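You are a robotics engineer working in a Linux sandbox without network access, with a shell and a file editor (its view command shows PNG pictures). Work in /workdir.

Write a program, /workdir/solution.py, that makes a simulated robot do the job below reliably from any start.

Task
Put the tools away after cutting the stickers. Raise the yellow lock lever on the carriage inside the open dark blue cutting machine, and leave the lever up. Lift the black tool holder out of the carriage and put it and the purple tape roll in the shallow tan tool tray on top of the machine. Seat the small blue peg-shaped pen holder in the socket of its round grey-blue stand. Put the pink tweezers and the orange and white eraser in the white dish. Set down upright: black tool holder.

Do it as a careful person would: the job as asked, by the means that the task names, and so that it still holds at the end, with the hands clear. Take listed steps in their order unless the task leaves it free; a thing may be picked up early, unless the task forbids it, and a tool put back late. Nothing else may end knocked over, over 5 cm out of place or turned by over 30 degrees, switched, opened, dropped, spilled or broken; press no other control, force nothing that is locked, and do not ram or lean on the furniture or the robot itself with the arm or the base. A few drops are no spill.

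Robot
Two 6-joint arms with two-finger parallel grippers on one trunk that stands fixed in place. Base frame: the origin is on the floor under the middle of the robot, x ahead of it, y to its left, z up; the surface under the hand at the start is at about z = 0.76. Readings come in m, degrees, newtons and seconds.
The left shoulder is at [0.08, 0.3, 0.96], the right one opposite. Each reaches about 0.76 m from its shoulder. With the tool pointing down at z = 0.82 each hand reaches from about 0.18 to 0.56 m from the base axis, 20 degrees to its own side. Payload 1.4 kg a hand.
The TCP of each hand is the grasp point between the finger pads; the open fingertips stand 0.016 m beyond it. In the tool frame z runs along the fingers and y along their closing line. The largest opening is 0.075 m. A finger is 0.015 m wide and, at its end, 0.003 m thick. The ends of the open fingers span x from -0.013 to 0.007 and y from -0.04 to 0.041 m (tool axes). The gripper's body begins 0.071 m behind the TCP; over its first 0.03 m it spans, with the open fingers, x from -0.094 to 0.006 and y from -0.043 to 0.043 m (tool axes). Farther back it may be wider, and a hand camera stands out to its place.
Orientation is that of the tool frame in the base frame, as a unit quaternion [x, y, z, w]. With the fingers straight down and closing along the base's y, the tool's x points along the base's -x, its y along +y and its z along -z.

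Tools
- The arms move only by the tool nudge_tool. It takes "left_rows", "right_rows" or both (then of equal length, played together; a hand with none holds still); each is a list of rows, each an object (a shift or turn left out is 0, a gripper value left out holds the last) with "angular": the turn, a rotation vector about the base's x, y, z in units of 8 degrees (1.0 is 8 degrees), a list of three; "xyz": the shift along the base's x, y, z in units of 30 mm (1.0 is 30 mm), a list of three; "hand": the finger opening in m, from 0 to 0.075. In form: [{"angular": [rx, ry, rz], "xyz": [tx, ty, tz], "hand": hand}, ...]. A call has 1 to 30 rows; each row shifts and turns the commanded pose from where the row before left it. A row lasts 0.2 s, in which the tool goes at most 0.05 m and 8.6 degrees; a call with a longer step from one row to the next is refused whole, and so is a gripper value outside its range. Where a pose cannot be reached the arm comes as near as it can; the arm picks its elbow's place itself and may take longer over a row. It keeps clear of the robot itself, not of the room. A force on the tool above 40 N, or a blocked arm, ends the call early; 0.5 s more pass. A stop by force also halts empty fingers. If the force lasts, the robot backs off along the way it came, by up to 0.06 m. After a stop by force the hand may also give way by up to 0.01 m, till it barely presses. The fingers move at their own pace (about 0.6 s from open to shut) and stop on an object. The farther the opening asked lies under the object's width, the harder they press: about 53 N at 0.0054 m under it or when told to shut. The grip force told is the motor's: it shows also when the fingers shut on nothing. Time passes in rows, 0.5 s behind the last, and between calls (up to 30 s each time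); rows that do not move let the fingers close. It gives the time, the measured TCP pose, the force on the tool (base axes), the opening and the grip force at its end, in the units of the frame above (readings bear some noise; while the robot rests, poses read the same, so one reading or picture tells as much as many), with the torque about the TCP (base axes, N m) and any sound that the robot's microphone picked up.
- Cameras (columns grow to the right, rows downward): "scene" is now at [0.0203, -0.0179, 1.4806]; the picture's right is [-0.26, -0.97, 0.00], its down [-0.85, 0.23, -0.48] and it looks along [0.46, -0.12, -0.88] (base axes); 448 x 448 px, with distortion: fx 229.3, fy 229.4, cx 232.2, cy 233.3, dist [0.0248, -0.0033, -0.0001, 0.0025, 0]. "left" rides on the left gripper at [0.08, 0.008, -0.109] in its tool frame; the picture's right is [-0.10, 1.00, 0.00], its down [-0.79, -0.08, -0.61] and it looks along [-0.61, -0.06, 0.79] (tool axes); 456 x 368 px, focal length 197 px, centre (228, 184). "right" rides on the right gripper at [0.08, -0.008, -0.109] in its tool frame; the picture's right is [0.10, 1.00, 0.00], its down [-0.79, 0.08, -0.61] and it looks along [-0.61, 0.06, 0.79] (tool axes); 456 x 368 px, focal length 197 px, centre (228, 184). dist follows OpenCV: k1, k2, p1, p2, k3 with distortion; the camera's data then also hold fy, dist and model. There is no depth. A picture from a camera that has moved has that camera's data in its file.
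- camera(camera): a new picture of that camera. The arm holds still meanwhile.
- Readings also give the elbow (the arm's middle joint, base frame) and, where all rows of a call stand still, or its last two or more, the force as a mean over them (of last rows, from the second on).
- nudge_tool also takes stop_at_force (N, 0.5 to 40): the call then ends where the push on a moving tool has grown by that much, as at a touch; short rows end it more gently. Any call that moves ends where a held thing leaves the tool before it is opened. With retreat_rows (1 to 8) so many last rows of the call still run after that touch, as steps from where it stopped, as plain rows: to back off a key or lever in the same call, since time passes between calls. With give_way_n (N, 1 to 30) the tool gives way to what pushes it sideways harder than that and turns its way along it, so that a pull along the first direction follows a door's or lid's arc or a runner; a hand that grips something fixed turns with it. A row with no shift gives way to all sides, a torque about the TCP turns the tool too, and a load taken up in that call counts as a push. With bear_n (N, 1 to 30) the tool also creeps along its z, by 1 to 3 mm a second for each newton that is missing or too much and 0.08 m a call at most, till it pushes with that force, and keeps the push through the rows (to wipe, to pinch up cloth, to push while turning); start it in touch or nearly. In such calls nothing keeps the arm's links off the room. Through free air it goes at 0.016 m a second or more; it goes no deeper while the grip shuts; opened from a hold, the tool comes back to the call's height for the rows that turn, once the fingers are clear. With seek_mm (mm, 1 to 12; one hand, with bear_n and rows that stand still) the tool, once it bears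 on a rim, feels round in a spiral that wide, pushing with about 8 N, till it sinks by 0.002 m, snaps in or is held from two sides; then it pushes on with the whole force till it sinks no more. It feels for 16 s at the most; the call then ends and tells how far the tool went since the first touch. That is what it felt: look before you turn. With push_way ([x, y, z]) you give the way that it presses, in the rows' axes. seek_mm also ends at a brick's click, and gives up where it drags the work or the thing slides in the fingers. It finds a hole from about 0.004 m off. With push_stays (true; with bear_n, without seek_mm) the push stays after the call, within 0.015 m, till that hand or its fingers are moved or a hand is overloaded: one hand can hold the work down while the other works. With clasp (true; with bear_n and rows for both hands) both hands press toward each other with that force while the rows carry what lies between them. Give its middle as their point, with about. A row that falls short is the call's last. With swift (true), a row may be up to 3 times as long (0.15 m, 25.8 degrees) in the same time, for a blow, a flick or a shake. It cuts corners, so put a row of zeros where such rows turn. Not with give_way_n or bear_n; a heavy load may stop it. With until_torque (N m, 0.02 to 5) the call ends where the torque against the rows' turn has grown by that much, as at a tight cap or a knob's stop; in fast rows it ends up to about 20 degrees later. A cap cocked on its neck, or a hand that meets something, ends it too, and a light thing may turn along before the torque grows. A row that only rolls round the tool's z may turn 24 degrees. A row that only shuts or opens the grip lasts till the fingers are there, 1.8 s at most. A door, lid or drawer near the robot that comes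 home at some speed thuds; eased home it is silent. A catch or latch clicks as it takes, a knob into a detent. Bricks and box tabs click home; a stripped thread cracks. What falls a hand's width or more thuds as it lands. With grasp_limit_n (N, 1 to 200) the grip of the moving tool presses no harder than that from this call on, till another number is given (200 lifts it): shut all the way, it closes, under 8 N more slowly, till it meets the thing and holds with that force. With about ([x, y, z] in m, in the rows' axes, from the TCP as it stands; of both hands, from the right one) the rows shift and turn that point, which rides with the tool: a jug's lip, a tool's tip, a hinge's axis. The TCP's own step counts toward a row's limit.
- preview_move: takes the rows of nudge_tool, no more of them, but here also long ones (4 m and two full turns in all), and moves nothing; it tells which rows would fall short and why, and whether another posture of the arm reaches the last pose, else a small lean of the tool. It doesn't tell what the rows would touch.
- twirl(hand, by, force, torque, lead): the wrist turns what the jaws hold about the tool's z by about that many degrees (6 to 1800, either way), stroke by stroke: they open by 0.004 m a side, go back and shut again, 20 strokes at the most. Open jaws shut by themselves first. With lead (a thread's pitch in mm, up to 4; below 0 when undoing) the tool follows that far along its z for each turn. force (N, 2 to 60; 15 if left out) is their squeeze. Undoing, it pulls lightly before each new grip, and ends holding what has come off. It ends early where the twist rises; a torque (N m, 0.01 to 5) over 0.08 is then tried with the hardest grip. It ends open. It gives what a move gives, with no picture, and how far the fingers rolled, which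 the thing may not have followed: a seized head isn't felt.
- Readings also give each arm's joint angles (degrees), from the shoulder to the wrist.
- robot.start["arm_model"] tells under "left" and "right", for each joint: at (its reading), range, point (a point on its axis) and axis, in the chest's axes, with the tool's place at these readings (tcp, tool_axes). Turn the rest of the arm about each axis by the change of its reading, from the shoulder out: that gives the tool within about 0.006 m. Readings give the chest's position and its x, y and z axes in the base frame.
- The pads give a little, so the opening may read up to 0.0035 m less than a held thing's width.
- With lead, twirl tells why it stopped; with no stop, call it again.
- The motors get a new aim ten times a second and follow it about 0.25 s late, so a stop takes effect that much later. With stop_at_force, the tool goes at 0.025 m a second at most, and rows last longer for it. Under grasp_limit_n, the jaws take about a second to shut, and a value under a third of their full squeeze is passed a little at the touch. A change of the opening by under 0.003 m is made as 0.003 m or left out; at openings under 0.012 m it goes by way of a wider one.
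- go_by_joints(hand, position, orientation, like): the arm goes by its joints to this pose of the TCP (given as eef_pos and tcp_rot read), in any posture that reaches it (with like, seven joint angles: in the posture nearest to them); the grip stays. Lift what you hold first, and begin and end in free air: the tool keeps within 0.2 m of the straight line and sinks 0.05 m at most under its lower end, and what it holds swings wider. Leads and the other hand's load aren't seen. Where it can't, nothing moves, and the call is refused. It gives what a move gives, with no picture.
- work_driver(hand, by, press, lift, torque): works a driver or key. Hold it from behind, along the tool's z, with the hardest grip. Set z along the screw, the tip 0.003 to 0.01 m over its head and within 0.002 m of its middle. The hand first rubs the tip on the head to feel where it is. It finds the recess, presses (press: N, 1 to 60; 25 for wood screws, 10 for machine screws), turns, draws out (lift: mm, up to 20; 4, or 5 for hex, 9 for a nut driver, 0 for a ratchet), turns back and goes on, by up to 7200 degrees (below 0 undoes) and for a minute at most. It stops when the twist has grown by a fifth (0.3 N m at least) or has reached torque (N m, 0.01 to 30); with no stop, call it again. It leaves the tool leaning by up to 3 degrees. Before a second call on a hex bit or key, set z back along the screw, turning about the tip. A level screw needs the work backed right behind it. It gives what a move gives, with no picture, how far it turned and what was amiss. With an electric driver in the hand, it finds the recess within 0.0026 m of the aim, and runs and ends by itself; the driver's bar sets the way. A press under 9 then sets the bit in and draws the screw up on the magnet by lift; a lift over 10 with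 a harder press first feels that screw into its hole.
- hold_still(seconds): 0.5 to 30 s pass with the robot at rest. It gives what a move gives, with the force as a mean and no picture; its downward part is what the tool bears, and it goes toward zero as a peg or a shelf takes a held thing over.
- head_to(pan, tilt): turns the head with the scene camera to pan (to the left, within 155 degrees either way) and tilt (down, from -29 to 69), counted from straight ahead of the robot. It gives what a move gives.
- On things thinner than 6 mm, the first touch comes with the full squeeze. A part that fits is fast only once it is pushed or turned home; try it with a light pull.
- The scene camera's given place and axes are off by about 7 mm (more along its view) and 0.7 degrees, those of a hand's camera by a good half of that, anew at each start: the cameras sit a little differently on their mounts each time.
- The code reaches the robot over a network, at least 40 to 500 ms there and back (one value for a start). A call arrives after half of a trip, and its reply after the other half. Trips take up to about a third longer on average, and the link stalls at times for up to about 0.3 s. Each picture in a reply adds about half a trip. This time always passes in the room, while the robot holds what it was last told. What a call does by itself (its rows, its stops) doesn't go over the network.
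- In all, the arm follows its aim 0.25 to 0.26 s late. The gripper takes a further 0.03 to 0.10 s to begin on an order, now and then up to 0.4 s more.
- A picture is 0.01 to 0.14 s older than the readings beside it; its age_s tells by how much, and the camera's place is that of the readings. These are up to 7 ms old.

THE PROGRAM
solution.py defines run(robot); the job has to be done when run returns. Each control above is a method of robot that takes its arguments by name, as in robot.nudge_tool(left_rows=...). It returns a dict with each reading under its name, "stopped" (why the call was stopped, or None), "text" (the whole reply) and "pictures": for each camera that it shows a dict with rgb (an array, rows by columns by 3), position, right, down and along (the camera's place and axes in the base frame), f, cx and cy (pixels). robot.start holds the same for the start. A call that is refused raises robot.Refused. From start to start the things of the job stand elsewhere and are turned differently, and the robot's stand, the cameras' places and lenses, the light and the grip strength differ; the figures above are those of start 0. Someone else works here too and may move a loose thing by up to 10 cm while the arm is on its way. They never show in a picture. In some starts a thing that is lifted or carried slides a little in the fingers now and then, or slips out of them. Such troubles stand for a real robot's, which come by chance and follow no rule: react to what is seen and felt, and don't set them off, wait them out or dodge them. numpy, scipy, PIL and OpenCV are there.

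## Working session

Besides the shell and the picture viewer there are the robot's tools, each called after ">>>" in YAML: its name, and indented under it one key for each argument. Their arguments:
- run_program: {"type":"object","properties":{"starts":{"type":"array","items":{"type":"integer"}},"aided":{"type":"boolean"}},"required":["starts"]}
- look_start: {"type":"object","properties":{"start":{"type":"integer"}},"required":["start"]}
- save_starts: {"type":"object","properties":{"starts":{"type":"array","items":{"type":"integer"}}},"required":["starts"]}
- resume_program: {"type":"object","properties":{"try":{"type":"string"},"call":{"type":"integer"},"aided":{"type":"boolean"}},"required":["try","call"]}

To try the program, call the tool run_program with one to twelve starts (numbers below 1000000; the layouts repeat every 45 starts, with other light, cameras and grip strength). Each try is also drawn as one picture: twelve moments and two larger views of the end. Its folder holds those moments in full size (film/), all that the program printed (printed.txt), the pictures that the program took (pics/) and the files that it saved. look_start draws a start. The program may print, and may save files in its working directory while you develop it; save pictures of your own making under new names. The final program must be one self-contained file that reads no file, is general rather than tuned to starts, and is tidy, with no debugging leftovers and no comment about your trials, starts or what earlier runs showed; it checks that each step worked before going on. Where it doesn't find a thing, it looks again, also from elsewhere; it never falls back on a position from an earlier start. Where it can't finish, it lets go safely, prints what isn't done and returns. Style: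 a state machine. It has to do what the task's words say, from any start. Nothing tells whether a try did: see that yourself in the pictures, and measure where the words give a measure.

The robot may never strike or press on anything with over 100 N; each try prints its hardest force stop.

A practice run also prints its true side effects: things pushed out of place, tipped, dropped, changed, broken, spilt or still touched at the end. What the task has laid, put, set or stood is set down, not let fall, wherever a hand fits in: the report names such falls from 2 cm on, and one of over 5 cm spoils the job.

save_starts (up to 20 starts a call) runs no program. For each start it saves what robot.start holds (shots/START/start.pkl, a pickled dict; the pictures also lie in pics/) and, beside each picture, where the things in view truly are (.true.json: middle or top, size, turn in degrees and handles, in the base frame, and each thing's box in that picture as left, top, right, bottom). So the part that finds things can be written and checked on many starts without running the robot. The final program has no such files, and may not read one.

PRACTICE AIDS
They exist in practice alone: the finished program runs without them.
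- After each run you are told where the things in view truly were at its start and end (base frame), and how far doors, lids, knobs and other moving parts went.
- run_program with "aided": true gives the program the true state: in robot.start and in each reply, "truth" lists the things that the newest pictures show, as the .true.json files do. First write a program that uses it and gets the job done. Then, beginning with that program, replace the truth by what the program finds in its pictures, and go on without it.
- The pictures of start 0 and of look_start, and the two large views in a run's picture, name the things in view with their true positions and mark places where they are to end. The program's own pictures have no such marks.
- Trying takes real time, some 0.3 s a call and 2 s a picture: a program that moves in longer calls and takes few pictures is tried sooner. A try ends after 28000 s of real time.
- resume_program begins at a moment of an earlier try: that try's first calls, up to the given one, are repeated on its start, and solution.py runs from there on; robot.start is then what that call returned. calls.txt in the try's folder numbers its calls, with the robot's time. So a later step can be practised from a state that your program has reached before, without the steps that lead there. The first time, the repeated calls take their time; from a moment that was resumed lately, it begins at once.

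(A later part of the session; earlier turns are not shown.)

```bash
cd /workdir && wc -l src/*.py && grep -n "^def \|^class \|^    def " src/p6*.py src/p7*.py | head -120
```

```text
   114 src/p1_geometry.py
   245 src/p2_pictures.py
    98 src/p3_models.py
   295 src/p4_arm.py
   324 src/p5_things.py
   371 src/p6_planning.py
   663 src/p7_job.py
  2110 total
src/p6_planning.py:7:def block(xs, ys, top, place=np.eye(4)):
src/p6_planning.py:28:def prisms(sighting):
src/p6_planning.py:43:def gaps(poses, spheres, obstacles):
src/p6_planning.py:55:def hand_spheres(arm, opening):
src/p6_planning.py:72:class Grip:
src/p6_planning.py:81:    def __init__(self, width, opening, tips, force, pad=(-1, 0, 9), spots=(0,), sides=(0,),
src/p6_planning.py:95:    def fits(self, opening):
src/p6_planning.py:122:class Load:
src/p6_planning.py:125:    def __init__(self, kind, grip, pose):
src/p6_planning.py:128:    def spheres(self):
src/p6_planning.py:133:def spread(centres, tilts=((0, 0),), shifts=((0, 0),)):
src/p6_planning.py:141:def lowered(poses, points, surface):
src/p6_planning.py:147:def dish_goals(kind, things):
src/p6_planning.py:150:    def bowl(points):
src/p6_planning.py:169:def goals(kind, things):
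src/p6_planning.py:188:def spare_poses(kind, things, lying):
src/p6_planning.py:203:def raised(arm, poses, height):
src/p6_planning.py:210:def poised(arm, pose):
src/p6_planning.py:216:def withdrawn(poses, length):
src/p6_planning.py:221:def rate(arm, poses, opening, obstacles):
src/p6_planning.py:245:def viewpoints(arm, point, obstacles):
src/p6_planning.py:258:def alike(poses, pose):
src/p6_planning.py:263:def plan_poke(arms, way, rolls, obstacles):
src/p6_planning.py:276:def plan_drag(arms, sighting, obstacles):
src/p6_planning.py:296:def plan_release(arm, load, targets, obstacles):
src/p6_planning.py:309:class Plan:
src/p6_planning.py:312:    def __init__(self, arm, tool, load, cost):
src/p6_planning.py:316:def plan_grasp(arms, sighting, grips, targets, obstacles, target_obstacles, failures):
src/p6_planning.py:341:def onward_costs(arms, kind, poses, targets, obstacles, target_obstacles):
src/p6_planning.py:353:def plan_route(arm, angles, spheres, obstacles):
src/p7_job.py:24:class Job:
src/p7_job.py:27:    def __init__(self, robot):
src/p7_job.py:37:    def run(self):
src/p7_job.py:53:    def report(self):
src/p7_job.py:62:    def prepare(self):
src/p7_job.py:73:    def survey(self):
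src/p7_job.py:90:    def choose(self):
src/p7_job.py:98:    def unlock(self):
src/p7_job.py:132:    def hunt(self):
src/p7_job.py:152:    def approach(self):
src/p7_job.py:180:    def drag(self):
src/p7_job.py:202:    def extract(self):
src/p7_job.py:226:    def grasp(self):
src/p7_job.py:249:    def carry(self):
src/p7_job.py:267:    def seat(self):
src/p7_job.py:292:    def set_down(self):
src/p7_job.py:296:    def put_aside(self):
src/p7_job.py:305:    def check(self):
src/p7_job.py:328:    def recover(self):
src/p7_job.py:345:    def give_up(self):
src/p7_job.py:356:    def place_head_camera(self, picture):
src/p7_job.py:370:    def views(self, point, count):
src/p7_job.py:387:    def glances(self, point):
src/p7_job.py:397:    def notice(self, kind, picture):
src/p7_job.py:420:    def beside_dish(self, picture):
src/p7_job.py:423:    def likeliest(self, kind, picture):
src/p7_job.py:445:    def find(self, kind, pictures):
src/p7_job.py:451:    def lose(self, kind, place=None):
src/p7_job.py:456:    def has_moved(self, earlier, tolerance):
src/p7_job.py:459:    def holder_in_sleeve(self):
src/p7_job.py:462:    def find_carriage(self):
src/p7_job.py:474:    def measure_lever(self):
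src/p7_job.py:487:    def is_placed(self, kind, picture):
src/p7_job.py:506:    def obstacles(self, at_goal=False):
src/p7_job.py:516:    def own_stand(self):
src/p7_job.py:519:    def is_hard_to_grip(self):
src/p7_job.py:526:    def nearest_arm(self, place):
src/p7_job.py:529:    def spare_places(self, lying):
src/p7_job.py:538:    def direct_plan(self):
src/p7_job.py:545:    def best_plan(self):
src/p7_job.py:556:    def grasp_pose(self):
src/p7_job.py:559:    def surroundings(self, arm):
src/p7_job.py:566:    def room(self):
src/p7_job.py:571:    def use(self, arm, place=None):
src/p7_job.py:579:    def travel(self, pose):
src/p7_job.py:586:    def close_in(self, pose, opening):
src/p7_job.py:592:    def park(self, arm):
src/p7_job.py:601:    def hover(self, targets):
src/p7_job.py:610:    def sink_onto(self, pose):
src/p7_job.py:616:    def close_on_thing(self):
src/p7_job.py:629:    def check_grip(self):
src/p7_job.py:633:    def descend(self):
src/p7_job.py:642:    def lay_down(self, beyond):
src/p7_job.py:652:    def let_go(self):
src/p7_job.py:662:def run(robot):
```

```bash
cd /workdir && cat src/p7_job.py | sed -n 1,360p
```

```text
# ---------------------------------------------------------------- the job

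LEVER = "lever"
CHORES = {HOLDER: "the tray", TAPE: "the tray", PEN: "its stand", TWEEZERS: "the dish", ERASER: "the dish"}
CONTAINERS = {PEN: STAND, TWEEZERS: DISH, ERASER: DISH}
MOST_TRIES = 8
MOST_SETBACKS = 45
AWKWARD = 8

# Where the fingertips stand while the hand's camera looks at the lever.
LEVER_VIEW = np.array([-48, 10, 868]) * MM
# The holder's way (mm) out of the sleeve, clear of the housing's lip above it.
SLEEVE_EXIT = np.array([(0, 0, 25), (-3, 0, 33), (-8, 0, 39), (-35, 0, 48)]) * MM
# The nib's way round the socket's wall, a point for each row; it draws the loose stand to its middle.
STIRRING = np.array([yawed(30 * row) @ [np.interp(row, (0, 2, 12, 27, 29), (2, 5.5, 4.8, 4.3, 0)), 0, 20.5]
                     for row in range(30)]) * MM
# Places to look at for a thing that is missing.
LOOKOUTS = [np.array([x, y, TABLE]) for x, y in product((-0.36, -0.15), (-0.14, -0.42, 0.14, 0.42))]
LOOKOUTS.append(np.array([0.07, 0.1, TRAY_FLOOR]))


class Job:
    """The state machine: each state is a method that returns the next one."""

    def __init__(self, robot):
        self.robot = robot
        self.arms = [Arm(robot, "left"), Arm(robot, "right")]
        self.direction = robot.start["head pan, tilt"][0]
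        self.located = False
        self.carriage, self.lever = 0.0, 0
        self.things, self.last_places, self.left_at = {HOLDER: self.holder_in_sleeve()}, {}, {}
        self.done, self.tries, self.failures = set(), Counter(), defaultdict(list)
        self.chore = self.arm = self.plan = self.release = None

    def run(self):
        state, setbacks = self.prepare, 0
        while state:
            trace("==", state.__name__, getattr(self.chore, "name", self.chore))  # dev
            try:
                state = state()
            except Exception as trouble:  # Whatever has gone wrong, a held thing must still be set down safely.
                print("Setback:", trouble)
                trace("SETBACK", trouble if isinstance(trouble, Setback) else __import__("traceback").format_exc())  # dev
                if state in (self.extract, self.grasp) and self.tries[self.chore]:  # A first mishap may be chance.
                    self.failures[self.chore].append(self.arm.pose)
                self.tries[self.chore] += 1
                setbacks += 1
                state = self.recover if setbacks < MOST_SETBACKS else self.give_up
        self.report()

    def report(self):
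        if LEVER not in self.done:
            print("Not done: raising the lock lever.")
        for kind, place in CHORES.items():
            if kind not in self.done:
                print(f"Not done: putting the {kind.name} in {place}.")

    # states

    def prepare(self):
        """Calibrates the hands' cameras against the wall."""
        for arm in self.arms:
            arm.glide(moved(arm.pose, 0.1 * UP), speed=0.15)
            for heading, lean in ((0, 60), (30 * arm.sign, 70), (-20 * arm.sign, 75)):
                arm.swing(arm.solve(frame(aim(heading, lean), [0.45, 0.33 * arm.sign, 1.1]))[0])
                if arm.calibrate_camera():
                    break
            self.park(arm)
        return self.survey

    def survey(self):
        """Looks over the table with the head, with both arms out of the way."""
        for arm in self.arms:
            self.park(arm)
        chores = [kind for kind in CHORES if kind not in self.done]
        unseen = [kind for kind in (DISH, STAND, TAPE, ERASER, TWEEZERS, PEN)
                  if kind in chores or kind in map(CONTAINERS.get, chores)]
        for pan, tilt in ((0, 54), (-20, 48), (20, 60), (-45, 50), (45, 50)):
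            if self.located and not unseen:
                break
            self.robot.head_to(pan=self.direction + pan, tilt=tilt)
            shot = self.robot.camera(camera="scene")["pictures"]["scene"]
            picture = Picture(shot, colour_cast(shot["rgb"]))
            if self.place_head_camera(picture):
                unseen = [kind for kind in unseen if not self.notice(kind, picture) and kind not in self.things]
        return self.choose if self.located else None

    def choose(self):
        """Takes up the first step that is still open."""
        for self.chore in (LEVER, *CHORES):
            locked = self.chore is HOLDER and LEVER not in self.done
            if self.chore not in self.done and self.tries[self.chore] < MOST_TRIES and not locked:
                return self.unlock if self.chore is LEVER else self.approach
        return None

    def unlock(self):
        """Swings the lock lever round with the tips of the shut fingers, until it clicks into its open stop."""
        tries, before = self.tries[LEVER], min(self.lever, 45)
        stroke = lever_stroke(before - 22, LEVER_OPEN + 3 + 2 * min(tries, 3))
        rolls = (0,) if before < 30 else (0, -25, 25, -45, 45)
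        arm, rotation = plan_poke(self.arms, stroke[[0, 6]], rolls, self.obstacles())
        trace("poke", arm.side, describe(frame(rotation)))  # dev

        def tip_at(points):
            return frame(rotation, points + [0, self.carriage, 0] - rotation @ [0, 0, 0.016])

        self.use(arm, SLEEVE)
        self.travel(tip_at(LEVER_VIEW + [-0.025, 0, 0.03]))
        arm.look()
        arm.fingers(0, 20)
        arm.glide(tip_at(LEVER_VIEW))
        if abs(min(self.measure_lever(), 45) - before) > 10:
            raise Setback("the lock lever stands otherwise than thought")
        for point in (stroke[0] + [-0.01, 0.001, 0.0005], stroke[0]):
            arm.glide(tip_at(point), speed=0.025)
            self.find_carriage()
            arm.settle(tip_at(point))
        # A fingertip that has caught on the holder's head would drag the carriage along.
        beside_tab, clicks = arm.is_near(tip_at(stroke[0]), (3 + tries / 2) * MM), arm.clicks
        with suppress(Setback):
            for way in (stroke[1:6], *stroke[6:, None]):
                if beside_tab and arm.clicks == clicks:
                    arm.glide(*tip_at(way), speed=0.015, learn=False)
        arm.glide(moved(arm.pose, [-0.028, -0.005, 0.004]), tip_at(LEVER_VIEW), speed=0.04)
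        if self.measure_lever() < 45 or arm.clicks == clicks and tries < 3:
            raise Setback("the lock lever is not yet at its stop")
        self.done.add(LEVER)
        return self.choose

    def hunt(self):
        """Looks for a missing thing with the hands' cameras, first where it last was."""
        kind = CONTAINERS[self.chore] if self.chore in self.things else self.chore
        places = LOOKOUTS
        if kind in self.last_places:
            last = self.last_places[kind]
            places = [last] + sorted(LOOKOUTS, key=lambda place: apart(place, last))
        for place in places:
            self.use(self.nearest_arm(place))
            for picture in self.views(place, 1):
                if kind in CHORES and self.is_placed(kind, picture):
                    self.done.add(kind)
                    return self.survey
                if self.notice(kind, picture):
                    return self.approach
        if kind is HOLDER:  # It may never have left the sleeve, where it hardly shows.
            self.things[HOLDER] = self.holder_in_sleeve()
        self.tries[self.chore] += 2
        raise Setback(f"the {kind.name} can't be found")

    def approach(self):
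        """Brings the open hand over the thing, following it if it has been moved."""
        kind = self.chore
        if kind not in self.things or CONTAINERS.get(kind, kind) not in self.things:
            return self.hunt
        planned = self.things[kind]
        self.plan = self.direct_plan()
        if not planned.in_sleeve:
            self.use(self.plan.arm if self.plan else self.nearest_arm(planned.middle))
            self.find(kind, self.views(planned.middle, 2))
        for _ in range(4):
            if self.plan is None or self.has_moved(planned, 0.015) or not planned.upright:
                planned = self.things[kind]
                self.plan = self.best_plan()
            if kind in DRAG_SPOTS and planned.floor == TABLE and self.is_hard_to_grip():
                return self.drag
            if self.plan is None:
                raise Setback(f"there is no way to take the {kind.name}")
            trace("plan", self.plan.arm.side, "%.0f:" % self.plan.cost + describe(self.grasp_pose()))  # dev
            self.use(self.plan.arm, planned.middle)
            if planned.in_sleeve:
                return self.extract
            self.close_in(raised(self.arm, self.grasp_pose(), 0.06), self.plan.load.grip.opening)
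            self.find(kind, self.glances(planned.middle))
            if not self.has_moved(planned, 0.015):
                return self.grasp
        raise Setback(f"can't pin down the place of the {kind.name}")

    def drag(self):
        """Draws a flat thing that can't be gripped where it lies into the open, with the fingertips on its top."""
        kind, planned = self.chore, self.things[self.chore]
        self.failures[kind].clear()
        self.tries[kind] += 1
        arm, start, shift = plan_drag(self.arms, planned, self.obstacles())
        trace("drag", arm.side, describe(start), shift * 1e3)  # dev
        self.use(arm, planned.middle)
        arm.fingers(0.04)
        self.close_in(withdrawn(start, 0.065), 0)
        self.notice(kind, arm.look())
        if self.has_moved(planned, 0.015):
            return self.approach
        start = moved(start, self.things[kind].middle - planned.middle)
        arm.fingers(0, 20)
        self.sink_onto(start)
        pressing = moved(arm.pose, -5 * MM * UP)
        arm.glide(pressing, moved(pressing, shift), speed=0.02, learn=False)
        arm.retreat(raised(arm, arm.pose, 0.05), 0.04)
        self.things[kind] = Sighting(kind, moved(planned.pose, shift), TABLE, 0.5)
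        return self.survey

    def extract(self):
        """Takes the holder by its head and draws it out of the sleeve."""
        arm, before = self.arm, np.array([-0.02, 0, 0.006])
        self.travel(moved(self.grasp_pose(), [-0.045, 0, 0.02]))
        arm.fingers(self.plan.load.grip.opening)
        self.find_carriage()
        arm.glide(moved(self.grasp_pose(), before), speed=0.03)
        self.find_carriage()
        arm.settle(moved(self.grasp_pose(), before))
        arm.glide(moved(self.grasp_pose(), 2 * MM * UP), speed=0.02)
        arm.look()
        arm.settle(self.grasp_pose(), 0.8 * MM)
        self.close_on_thing()
        start = arm.pose
        arm.glide(moved(start, SLEEVE_EXIT[0]), speed=0.015, learn=False)
        trace("  lifted", fmt(start, arm.pose))  # dev
        if arm.pose[2, 3] - start[2, 3] < 0.008:
            arm.glide(start, speed=0.02, learn=False)
            self.let_go()
            self.done.discard(LEVER)
            raise Setback("the holder does not come out")
        arm.glide(*moved(start, SLEEVE_EXIT[1:]), speed=0.02, learn=False)
        return self.carry

    def grasp(self):
        """Sinks round the thing after a last look, shuts the fingers and lifts it."""
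        arm, kind, planned = self.arm, self.chore, self.things[self.chore]
        arm.fingers(self.plan.load.grip.opening)
        if not arm.is_near(raised(arm, self.grasp_pose(), 0.06), 0.02):
            self.travel(raised(arm, self.grasp_pose(), 0.06))
        arm.glide(poised(arm, self.grasp_pose()), speed=0.05)
        self.notice(kind, arm.look())
        if self.has_moved(planned, 0.01):
            raise Setback(f"someone has moved the {kind.name}")
        pose = self.grasp_pose()
        free = arm.settle(poised(arm, pose), 1.5 * MM)
        if free and kind in (HOLDER, PEN):
            free = arm.sink(pose, 7 * MM, 0.025) and arm.settle(pose)
        elif free:
            self.sink_onto(pose)
            arm.relax()
        if not free:
            raise Setback(f"the hand does not get down to the {kind.name}")
        self.close_on_thing()
        arm.retreat(raised(arm, arm.pose, 0.045), 0.04)
        return self.carry

    def carry(self):
        """Brings the thing over its place, following the stand or the dish if that has been moved."""
        kind, container = self.chore, CONTAINERS.get(self.chore)
        for _ in range(4):
            aimless = self.arm.load.grip.loose or container and container not in self.things
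            if aimless or not self.hover(goals(kind, self.things)):
                return self.put_aside
            if not container:
                self.arm.look()
                return self.set_down
            planned = self.things[container]
            self.find(container, self.glances(planned.middle))
            if not self.has_moved(planned, 0.015):
                self.release = moved(self.release, self.things[container].middle - planned.middle)
                self.travel(raised(self.arm, self.release, 0.045))
                return self.seat if container is STAND else self.set_down
        raise Setback(f"can't pin down the place of the {container.name}")

    def seat(self):
        """Centres the stand with the pen holder's nib, and sinks the barrel into the socket."""
        arm, planned = self.arm, self.things[STAND]
        arm.glide(moved(self.release, 0.032 * UP), speed=0.04)
        self.notice(STAND, arm.look())
        if self.has_moved(planned, 0.008):
            raise Setback("someone has moved the stand")
        aim_at = moved(self.release, self.things[STAND].middle - planned.middle)
        inward = unit((arm.shoulder - aim_at[:3, 3]) * [1, 1, 0]) * MM
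        for length, angle in ((0, 0), (5, 0), (5, 180), (5, 90), (5, -90), (9, 0), (9, 180)):
            self.release = moved(aim_at, length * yawed(angle) @ inward)
            arm.settle(moved(self.release, 0.032 * UP))
            if arm.sink(moved(self.release, 0.019 * UP), 4 * MM):
                break
        else:
            raise Setback("the nib misses the socket")
        for bias in (0.6, 1.4, 0, 2, 1):
            arm.glide(moved(self.release, STIRRING[-1]), speed=0.02, learn=False)
            arm.follow(arm.reach(moved(self.release, STIRRING)), learn=False)
            arm.settle(moved(self.release, 0.0195 * UP + bias * inward), 0.6 * MM)
            if arm.sink(moved(self.release, 0.009 * UP + bias * inward), 4.5 * MM):
                self.lay_down(0.002)
                return self.check
        raise Setback("the pen holder does not enter the socket")

    def set_down(self):
        self.descend()
        return self.check

    def put_aside(self):
        """Puts the thing on a free place, to take it anew or with the other hand."""
        self.tries[self.chore] += 1
        if not self.hover(self.spare_places(self.arm.load.grip.loose)):
            raise Setback(f"there is no free place for the {self.chore.name}")
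        self.arm.look()
        self.descend()
        return self.survey

    def check(self):
        """Looks whether the thing is where it belongs, and whether its neighbour still is."""
        kind = self.chore
        doubtful = [other for other in self.done & set(CHORES) if CHORES[other] == CHORES[kind]] + [kind]
        self.done.add(kind)
        for picture in self.views(self.things[kind].middle, 3):
            doubtful = [other for other in doubtful if not self.is_placed(other, picture)]
            trace("doubtful", [other.name for other in doubtful])  # dev
            if not doubtful:
                break
            for other in doubtful:
                seen = CONTAINERS.get(other) is DISH and self.likeliest(other, self.beside_dish(picture))
                if seen and (seen.exact or seen.score > 0.65):
                    self.things[other] = seen
                    self.done.discard(other)
        for other in doubtful:
            if CONTAINERS.get(other) is not DISH:
                self.done.discard(other)
                self.lose(other)
        if not self.done.issuperset(doubtful):
            raise Setback(f"not all is in {CHORES[kind]}")
        return self.survey

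    def recover(self):
        """Gets the hand back into free air, and goes on with what it holds or looks anew."""
        arm, kind = self.arm, self.chore
        if arm is None:
            return self.survey
        if arm.holds():
            if self.room() < 0.02:
                arm.retreat(raised(arm, arm.pose, 0.025), 0.03)
            return self.carry if self.tries[kind] % 3 and self.tries[kind] < MOST_TRIES else self.put_aside
        if arm.load:
            place, arm.load = (arm.pose @ arm.load.pose)[:3, 3], None
            if not (kind is HOLDER and apart(place, self.holder_in_sleeve().middle) < 0.005):
                self.lose(kind, place * [1, 1, 0] + TABLE * UP)
        if self.room() < 0.03:
            arm.retreat(withdrawn(arm.pose, 0.035), 0.03)
        return self.survey

    def give_up(self):
        """Sets what is still held down on whatever lies below it."""
        with suppress(Setback, self.robot.Refused):
            if self.arm and self.arm.holds():
                self.arm.touch_down(self.arm.pose, 0.3)
                self.let_go()
            for arm in self.arms:
                self.park(arm)

    # seeing

    def place_head_camera(self, picture):
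        """Gives the head camera's picture its pose in the machine's frame; tells if that worked."""
        if not self.located:
            base = find_machine(picture)
            if base is None:
```

```bash
cd /workdir && cat src/p7_job.py | sed -n 360,663p
```

```text
            if base is None:
                return False
            for arm in self.arms:
                arm.base = base
            x, y, _ = apply(inverse(base), [-0.15, 0, 0])
            self.direction, self.located = np.arctan2(y, x) / DEG, True
        match = search(MACHINE, picture, self.arms[0].base @ picture.pose, doubt_of(0.7, 8), SLEEVE)
        picture.pose = match.camera
        return match.score > 0.5

    def views(self, point, count):
        """Up to so many pictures of the point and the machine from well above, each from another side."""
        arm = self.arm
        poses, costs = viewpoints(arm, point, self.obstacles())
        for _ in range(count + 3):
            if not count or costs.min() == np.inf:
                return
            best = poses[costs.argmin()]
            self.travel(best)
            if not arm.load and arm.opening < 0.04:
                arm.fingers(0.075)
            picture = arm.look()
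            costs += 5 * alike(poses, best)
            if arm.oriented:
                count -= 1
                yield picture

    def glances(self, point):
        """Pictures of a point under the hand, stepping aside in case the load hides it."""
        arm, hovering = self.arm, self.arm.pose
        yield arm.look()
        if arm.load:
            with suppress(Setback):
                self.travel(moved(hovering, 0.05 * unit(np.cross(hovering[:3, 1], UP)) + 0.02 * UP))
                yield arm.look()
        yield from self.views(point, 2)

    def notice(self, kind, picture):
        """Brings the thing's place up to date by the picture; tells if that shows the thing."""
        if CONTAINERS.get(kind) is DISH:
            picture = self.beside_dish(picture)
        known = self.things.get(kind)
        exact = known and known.exact
        end_on = exact and not known.upright and known.seen_low(picture)
        seen = followed = known and known.refined(picture)
        if not (exact and followed and (end_on or known.upright and followed.score > 0.85)):
            seen = self.likeliest(kind, picture) or followed
            if exact and followed and (not seen.exact or seen.score < followed.score):
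                seen = followed
            if end_on and seen and apart(seen.middle, known.middle) < 0.03:
                seen = known
        if seen is None:
            return False
        if exact and not seen.exact and seen.pose[:3, 0] @ known.pose[:3, 0] < -0.9:
            seen = Sighting(seen.shape, seen.pose @ frame(yawed(180)), seen.floor, seen.score)
        if not exact or seen.exact or seen.differs(known, 0.015):
            self.things[kind] = seen
        trace_thing(self, seen)  # dev
        return True

    def beside_dish(self, picture):
        return picture.without([apply(self.things[DISH].pose, DISH.points)]) if DISH in self.things else picture

    def likeliest(self, kind, picture):
        """The best sighting of the thing by its colour, given where it and the other things were; or None."""
        known = self.things.get(kind)
        expected = known.middle if known else self.last_places.get(kind)
        others = [thing for thing in self.things.values()
                  if kind not in (thing.kind, CONTAINERS.get(thing.kind))]

        def merit(sighting):
            if any(apart(sighting.middle, other.middle) < 0.02 and other.score > sighting.score for other in others):
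                return 0
            if expected is None:
                return sighting.score - 0.3 * (sighting.middle[0] > -0.03 or sighting.floor != TABLE)
            return sighting.score - 2 * max(apart(sighting.middle, expected) - 0.12, 0)

        # After a mishap a flat thing may lie on its edge.
        shapes = (kind, ON_EDGE[kind]) if kind in ON_EDGE and self.tries[kind] else (kind,)
        sure_shape = known and known.exact and known.shape
        best = max((seen for shape in shapes for seen in sightings(shape, picture) if not picture.grazes(seen.middle)),
                   key=lambda seen: merit(seen) + 0.2 * (seen.shape is sure_shape), default=None)
        if not (best and merit(best) > (0.5 if known else kind.least)): trace("  not seen", kind.name, best and "%.2f %s" % (best.score, best.middle * 1e3))  # dev
        return best if best and merit(best) > (0.5 if known else kind.least) else None

    def find(self, kind, pictures):
        """Goes through the pictures until one shows the thing; if none does, the thing is missing."""
        if not any(self.notice(kind, picture) for picture in pictures):
            self.lose(kind)
            raise Setback(f"lost sight of the {kind.name}")

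    def lose(self, kind, place=None):
        known = self.things.pop(kind, None)
        if known or place is not None:
            self.last_places[kind] = known.middle if place is None else place

    def has_moved(self, earlier, tolerance):
        return self.things[earlier.kind].differs(earlier, tolerance)

    def holder_in_sleeve(self):
        return Sighting(HOLDER, frame(origin=SLEEVE + [0, self.carriage, 0]), SLEEVE[2], 1)

    def find_carriage(self):
        """A close picture of the carriage, from which its place along the rail is measured."""
        picture = self.arm.look()
        camera = moved(picture.pose, [0, -self.carriage, 0])
        match = search(CARRIAGE, picture, camera, doubt_of(0, (0, 5, 1)), SLEEVE)
        if match.score > 0.45:
            self.carriage -= match.twist[4]
        trace("  carriage %.2f %d %.1f" % (match.score, match.count, self.carriage * 1e3))  # dev
        if HOLDER in self.things and self.things[HOLDER].in_sleeve:
            self.things[HOLDER] = self.holder_in_sleeve()
        return picture

    def measure_lever(self):
        """The lever's angle. If the lever is not in front of the hand, the next try goes to where it shows."""
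        picture = self.find_carriage()
        angle = lever_angle(picture, self.carriage)
        trace("lever angle", angle, lever_place(picture))  # dev
        if angle is None:
            place = lever_place(picture)
            if place is not None and abs(place[1] - LEVER_PIVOT[1] - self.carriage) > 0.03:
                self.carriage = place[1] - LEVER_PIVOT[1]
            raise Setback("the lock lever can't be seen")
        self.lever = angle
        return angle

    def is_placed(self, kind, picture):
        """Whether the picture shows the thing where it belongs."""
        if kind is HOLDER:
            place = self.things[kind].middle if kind in self.things else self.last_places[kind]
            return in_tray(place) and stands_in_tray(picture, place)
        if kind is TAPE:
            return any(in_tray(seen.middle) and seen.score > 0.5
                       for seen in sightings(kind, picture, level(TRAY_FLOOR)))
        container = CONTAINERS[kind]
        if container not in self.things:
            return False
        self.notice(container, picture)
        if container is DISH:
            return seen_in_dish(kind, picture, self.things[DISH])
        return any(apart(seen.middle, self.things[STAND].middle) < 0.007 and seen.upright
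                   for seen in sightings(kind, picture, level(TABLE + 4 * MM)))

    # planning

    def obstacles(self, at_goal=False):
        """All that the hand must keep clear of, apart from the thing that it is to handle.

        A thing that was set down and then not seen there may still be where it was left.
        """
        left_out = [self.chore] + [TWEEZERS] * (at_goal and self.chore is ERASER and TWEEZERS in self.done)
        things = [*self.things.values(), *(thing for kind, thing in self.left_at.items() if kind not in self.done)]
        return (FURNITURE + self.own_stand()
                + [row for thing in things if thing.kind not in left_out for row in prisms(thing)])

    def own_stand(self):
        return [block(*extent, self.arms[0].base) for extent in ROBOT_STAND]

    def is_hard_to_grip(self):
        """Whether no grip suits the thing where it lies, two have failed, or the best would graze the robot."""
        if not self.plan or len(self.failures[self.chore]) == 2:
            return True
        spheres = hand_spheres(self.plan.arm, self.plan.load.grip.opening)
        return self.tries[self.chore] < 2 and gaps(self.grasp_pose(), spheres, self.own_stand()).min() < 0.01

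    def nearest_arm(self, place):
        return min(self.arms, key=lambda arm: apart(arm.shoulder, place))

    def spare_places(self, lying):
        """Places to put the thing down on its way, and the cost of taking it on from each."""
        kind = self.chore
        poses = spare_poses(kind, self.things, lying)
        if CONTAINERS.get(kind) not in (None, *self.things):
            return poses, np.zeros(len(poses))
        costs = onward_costs(self.arms, kind, poses, goals(kind, self.things), self.obstacles(), self.obstacles(True))
        return poses, np.minimum(costs, 50)

    def direct_plan(self):
        kind = self.chore
        thing = self.things[kind]
        grips = SLEEVE_GRIPS if thing.in_sleeve else GRIPS[kind] if thing.upright else TOPPLED_GRIPS
        return plan_grasp(self.arms, thing, grips, goals(kind, self.things),
                          self.obstacles(), self.obstacles(True), self.failures[kind])

    def best_plan(self):
        """The direct plan, or one by way of a spare place; a toppled peg goes there lying."""
        thing, obstacles = self.things[self.chore], self.obstacles()
        plans = [self.direct_plan()]
        if plans[0] is None or not thing.upright and plans[0].cost > AWKWARD:
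            plans.append(plan_grasp(self.arms, thing, GRIPS[self.chore] if thing.upright else COLLAR_GRIPS,
                                    self.spare_places(not thing.upright), obstacles, obstacles,
                                    self.failures[self.chore]))
        trace("costs", [plan and round(float(plan.cost), 1) for plan in plans])  # dev
        return min(filter(None, plans), key=lambda plan: plan.cost, default=None)

    def grasp_pose(self):
        return self.things[self.chore].pose @ self.plan.tool

    def surroundings(self, arm):
        """The spheres that cover the hand and its load, and all that they can run into."""
        spheres, obstacles = hand_spheres(arm, arm.opening), self.obstacles()
        if arm.load:
            return np.r_[spheres, arm.load.spheres()], obstacles
        return spheres, obstacles + (prisms(self.things[self.chore]) if self.chore in self.things else [])

    def room(self):
        return gaps(self.arm.pose, *self.surroundings(self.arm)).min()

    # moving

    def use(self, arm, place=None):
        """Changes over to this arm; given a place, makes sure that it has its bearings near there."""
        if self.arm and self.arm is not arm:
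            self.park(self.arm)
        self.arm = arm
        if place is not None and not arm.oriented and not list(self.views(place, 1)):
            raise Setback(f"the {arm.side} hand's camera doesn't find the machine")

    def travel(self, pose):
        arm = self.arm
        if np.linalg.norm(twist_between(arm.pose, pose)) < 0.02:
            return
        arm.swing(*plan_route(arm, arm.reach(pose, arm.facing(pose)), *self.surroundings(arm)))
        trace("  travelled", describe(pose), pose[:3, 3] * 1e3, fmt(pose, arm.pose))  # dev

    def close_in(self, pose, opening):
        """Takes the empty hand to a pose near the work; where room is short, with the fingers at this opening."""
        if gaps(pose, *self.surroundings(self.arm)).min() < 0.012:
            self.arm.fingers(opening)
        self.travel(pose)

    def park(self, arm):
        """Takes the arm aside, out of the head camera's view of the work."""
        heading = arm.sign * (65 + max(0, arm.sign * self.direction))
        place = apply(arm.chest, arm.hubs[0]) * [1, 1, 0] + yawed(heading) @ [0.29, 0, 1.0]
        pose = frame(aim(heading, 10), place)
        angles = arm.solve(pose, arm.facing(arm.base @ pose), arm.as_read)[0]
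        if abs(angles - arm.angles).max() > 15 * DEG:
            arm.swing(*(plan_route(arm, angles, *self.surroundings(arm)) if self.located else [angles]))

    def hover(self, targets):
        """Takes the load over the best of the targets; tells if there is one within reach."""
        self.check_grip()
        self.release = plan_release(self.arm, self.arm.load, targets, self.obstacles(True))[1]
        if self.release is not None:
            self.travel(raised(self.arm, self.release, 0.045))
            self.check_grip()
        return self.release is not None

    def sink_onto(self, pose):
        """Sinks until the fingertips touch, which should be at about this pose."""
        self.arm.glide(moved(pose, 6 * MM * UP), speed=0.025)
        self.arm.settle(moved(pose, 6 * MM * UP), 1.5 * MM)
        self.arm.touch_down(pose, 0.011)

    def close_on_thing(self):
        arm, load = self.arm, self.plan.load
        trace("  closing", fmt(self.grasp_pose(), arm.pose))  # dev
        arm.fingers(0, load.grip.force)
        trace("  closed %.1f" % (arm.opening * 1e3), fmt(self.grasp_pose(), arm.pose))  # dev
        if not load.grip.fits(arm.opening):
            arm.fingers(load.grip.opening)
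            if self.things[self.chore].in_sleeve:
                self.lose(HOLDER)
            raise Setback(f"the fingers did not get the {self.chore.name}")
        arm.load = load
        self.left_at.pop(self.chore, None)

    def check_grip(self):
        if not self.arm.holds():
            raise Setback(f"the fingers have lost the {self.chore.name}")

    def descend(self):
        """Sinks from hovering and sets the load down."""
        arm, near = self.arm, moved(self.release, 0.008 * UP)
        arm.glide(near, speed=0.04)
        if self.chore in (HOLDER, PEN):
            arm.look()
        arm.settle(near, 1.2 * MM)
        self.lay_down(0.008)

    def lay_down(self, beyond):
        """Sinks until the load is borne, and lets go of it."""
        arm = self.arm
        self.check_grip()
        arm.touch_down(self.release, beyond)
        pose = self.release @ arm.load.pose
        floor = apply(pose, self.chore.points)[:, 2].min()
        self.things[self.chore] = self.left_at[self.chore] = Sighting(self.chore, pose, floor, 0.5, True)
        self.let_go()

    def let_go(self):
        """Opens the fingers without a jerk and draws them away."""
        arm, grip = self.arm, self.arm.load.grip
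        arm.relax()
        arm.load = None
        arm.fingers(min(grip.width + (0.022 if self.chore in (HOLDER, PEN) else 0.008), 0.075))
        arm.retreat(withdrawn(arm.pose, 0.02), 0.03)
        arm.retreat(withdrawn(arm.pose, 0.03), 0.06)


def run(robot):
    Job(robot).run()
```

```bash
cd /workdir && sed -n 1,140p runs/052_start237/calls.txt | cut -c1-110; cat dev/pics.py
```

```text
1 2.0 s nudge_tool
2 6.4 s nudge_tool
3 6.9 s camera
4 13.4 s nudge_tool
5 15.6 s nudge_tool
6 20.1 s nudge_tool
7 20.6 s camera
8 27.1 s nudge_tool
9 28.7 s head_to
10 29.2 s camera
11 38.4 s nudge_tool
12 40.9 s nudge_tool
13 41.4 s camera
14 45.3 s nudge_tool
15 45.9 s camera
16 52.2 s nudge_tool
17 54.2 s nudge_tool
18 54.7 s camera
19 58.3 s nudge_tool
20 58.8 s camera
21 60.6 s nudge_tool
22 62.0 s nudge_tool
23 63.5 s nudge_tool
24 65.3 s nudge_tool
25 65.8 s camera
26 67.6 s nudge_tool
27 69.0 s nudge_tool
28 70.4 s nudge_tool
29 71.8 s nudge_tool
30 73.2 s nudge_tool
31 74.7 s nudge_tool
32 78.1 s nudge_tool
33 83.1 s nudge_tool
34 88.0 s nudge_tool
35 93.2 s nudge_tool
36 100.2 s nudge_tool
37 103.6 s nudge_tool
38 104.1 s camera
39 111.5 s nudge_tool
40 114.5 s nudge_tool
41 116.2 s head_to
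42 116.7 s camera
43 126.5 s nudge_tool
44 129.9 s nudge_tool
45 130.4 s camera
46 132.1 s nudge_tool
47 134.2 s nudge_tool
48 134.8 s camera
49 138.8 s nudge_tool
50 139.3 s camera
51 141.6 s nudge_tool
52 143.4 s nudge_tool
53 143.9 s camera
54 146.1 s nudge_tool
55 147.5 s nudge_tool
56 149.0 s nudge_tool
57 150.4 s nudge_tool
58 153.0 s nudge_tool
59 154.6 s nudge_tool
60 156.2 s nudge_tool
61 160.7 s nudge_tool
62 161.2 s camera
63 166.9 s nudge_tool
64 168.6 s nudge_tool
65 169.1 s camera
66 172.1 s nudge_tool
67 172.6 s camera
68 174.4 s nudge_tool
69 175.8 s nudge_tool
70 178.6 s nudge_tool
71 179.1 s camera
72 181.0 s nudge_tool
73 182.5 s nudge_tool
74 183.9 s nudge_tool
75 185.3 s nudge_tool
76 187.0 s nudge_tool
77 188.6 s nudge_tool
78 190.2 s nudge_tool
79 191.8 s nudge_tool
80 195.5 s nudge_tool
81 202.5 s nudge_tool
82 205.9 s nudge_tool
83 207.5 s head_to
84 208.0 s camera
85 216.7 s nudge_tool
86 219.5 s nudge_tool
87 220.0 s camera
88 225.0 s nudge_tool
89 225.5 s camera
90 231.2 s nudge_tool
91 231.7 s camera
92 242.5 s nudge_tool
93 244.5 s nudge_tool
94 251.7 s nudge_tool
95 254.2 s nudge_tool
96 254.7 s camera
97 263.9 s nudge_tool
98 266.1 s nudge_tool
99 273.2 s nudge_tool
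100 274.7 s nudge_tool
101 275.2 s camera
102 281.6 s nudge_tool
103 282.1 s camera
104 293.0 s nudge_tool
105 296.0 s nudge_tool
106 297.5 s head_to
107 298.0 s camera
108 306.4 s nudge_tool
109 307.8 s nudge_tool
110 308.3 s camera
111 313.9 s nudge_tool
112 314.4 s camera
113 319.2 s nudge_tool
114 319.7 s camera
115 329.0 s nudge_tool
116 331.1 s nudge_tool
117 338.4 s nudge_tool
118 340.8 s nudge_tool
119 341.3 s camera
120 356.2 s nudge_tool
121 358.7 s nudge_tool
122 364.3 s nudge_tool
123 364.8 s camera
124 373.7 s nudge_tool
125 374.2 s camera
126 384.5 s nudge_tool
127 387.1 s nudge_tool
128 394.4 s nudge_tool
129 398.1 s nudge_tool
130 398.6 s camera
131 409.3 s nudge_tool
132 412.9 s nudge_tool
133 417.2 s nudge_tool
134 417.7 s camera
135 423.8 s nudge_tool
136 429.7 s nudge_tool
137 430.2 s camera
138 438.0 s nudge_tool
139 438.5 s camera
140 447.4 s nudge_tool
import sys,cv2,numpy as np,glob
# pics.py RUN n n n ... : pictures by file number
ims=[]
for n in sys.argv[2:]:
    f=glob.glob(f'/workdir/runs/{sys.argv[1]}/pics/{int(n):03d}_*.png')[0]; im=cv2.imread(f); im=(255*(im/255.)**.7).astype('uint8')
    if 'scene' not in f: im=im[::-1,::-1].copy()
    im=cv2.resize(im,(456,368)); cv2.putText(im,n,(3,14),0,.45,(0,255,255)); ims.append(im)
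while len(ims)%3: ims.append(ims[0]*0)
cv2.imwrite('/workdir/view/a.png',np.vstack([np.hstack(ims[i:i+3]) for i in range(0,len(ims),3)]))
```

```bash
cd /workdir && ls runs/052_start237/pics | grep png | head -40 | tr '\n' ' '; sed -n 140,215p runs/052_start237/calls.txt | tr '\n' ';' | sed 's/nudge_tool/n/g'
```

```text
000_left.png 000_right.png 000_scene.png 004_left.png 010_right.png 014_scene.png 018_left.png 021_left.png 025_left.png 028_left.png 034_left.png 052_left.png 057_scene.png 061_left.png 065_left.png 067_left.png 071_left.png 082_left.png 085_left.png 088_left.png 092_left.png 108_scene.png 112_left.png 114_left.png 117_left.png 123_right.png 129_left.png 132_left.png 137_scene.png 140_left.png 143_left.png 145_left.png 151_right.png 156_left.png 158_left.png 164_right.png 169_left.png 172_right.png 175_right.png 178_scene.png 140 447.4 s n;141 448.9 s head_to;142 449.4 s camera;143 459.2 s n;144 462.6 s n;145 464.0 s n;146 464.5 s camera;147 467.5 s n;148 468.0 s camera;149 470.1 s n;150 471.8 s n;151 473.4 s n;152 475.0 s n;153 476.4 s n;154 479.0 s n;155 479.5 s camera;156 481.5 s n;157 483.1 s n;158 484.6 s n;159 486.2 s n;160 487.8 s n;161 489.5 s n;162 491.1 s n;163 495.8 s n;164 500.4 s n;165 506.2 s n;166 506.7 s camera;167 509.4 s n;168 509.9 s camera;169 512.0 s n;170 513.6 s n;171 515.1 s n;172 517.5 s n;173 518.9 s n;174 520.5 s n;175 522.0 s n;176 523.6 s n;177 525.8 s n;178 527.8 s n;179 534.9 s n;180 536.5 s n;181 538.0 s head_to;182 538.5 s camera;183 548.9 s n;184 550.7 s n;185 552.3 s n;186 552.8 s camera;187 558.0 s n;188 558.5 s camera;189 565.2 s n;190 565.7 s camera;191 567.9 s n;192 572.9 s n;193 575.1 s n;194 575.6 s camera;195 579.2 s n;196 581.6 s n;197 583.2 s n;198 584.8 s n;199 587.6 s n;200 594.7 s n;201 596.1 s n;202 596.6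 s camera;203 600.9 s n;204 601.4 s camera;205 604.3 s n;206 607.9 s n;207 609.9 s n;208 611.4 s n;209 613.0 s n;210 615.2 s n;211 617.2 s n;212 621.8 s n;213 623.8 s n;214 624.3 s camera;215 632.0 s n;
```

```bash
cd /workdir && python dev/pics.py 052_start237 67 71 82 85 88 92 112 114 117
```

```text
(no output)
```

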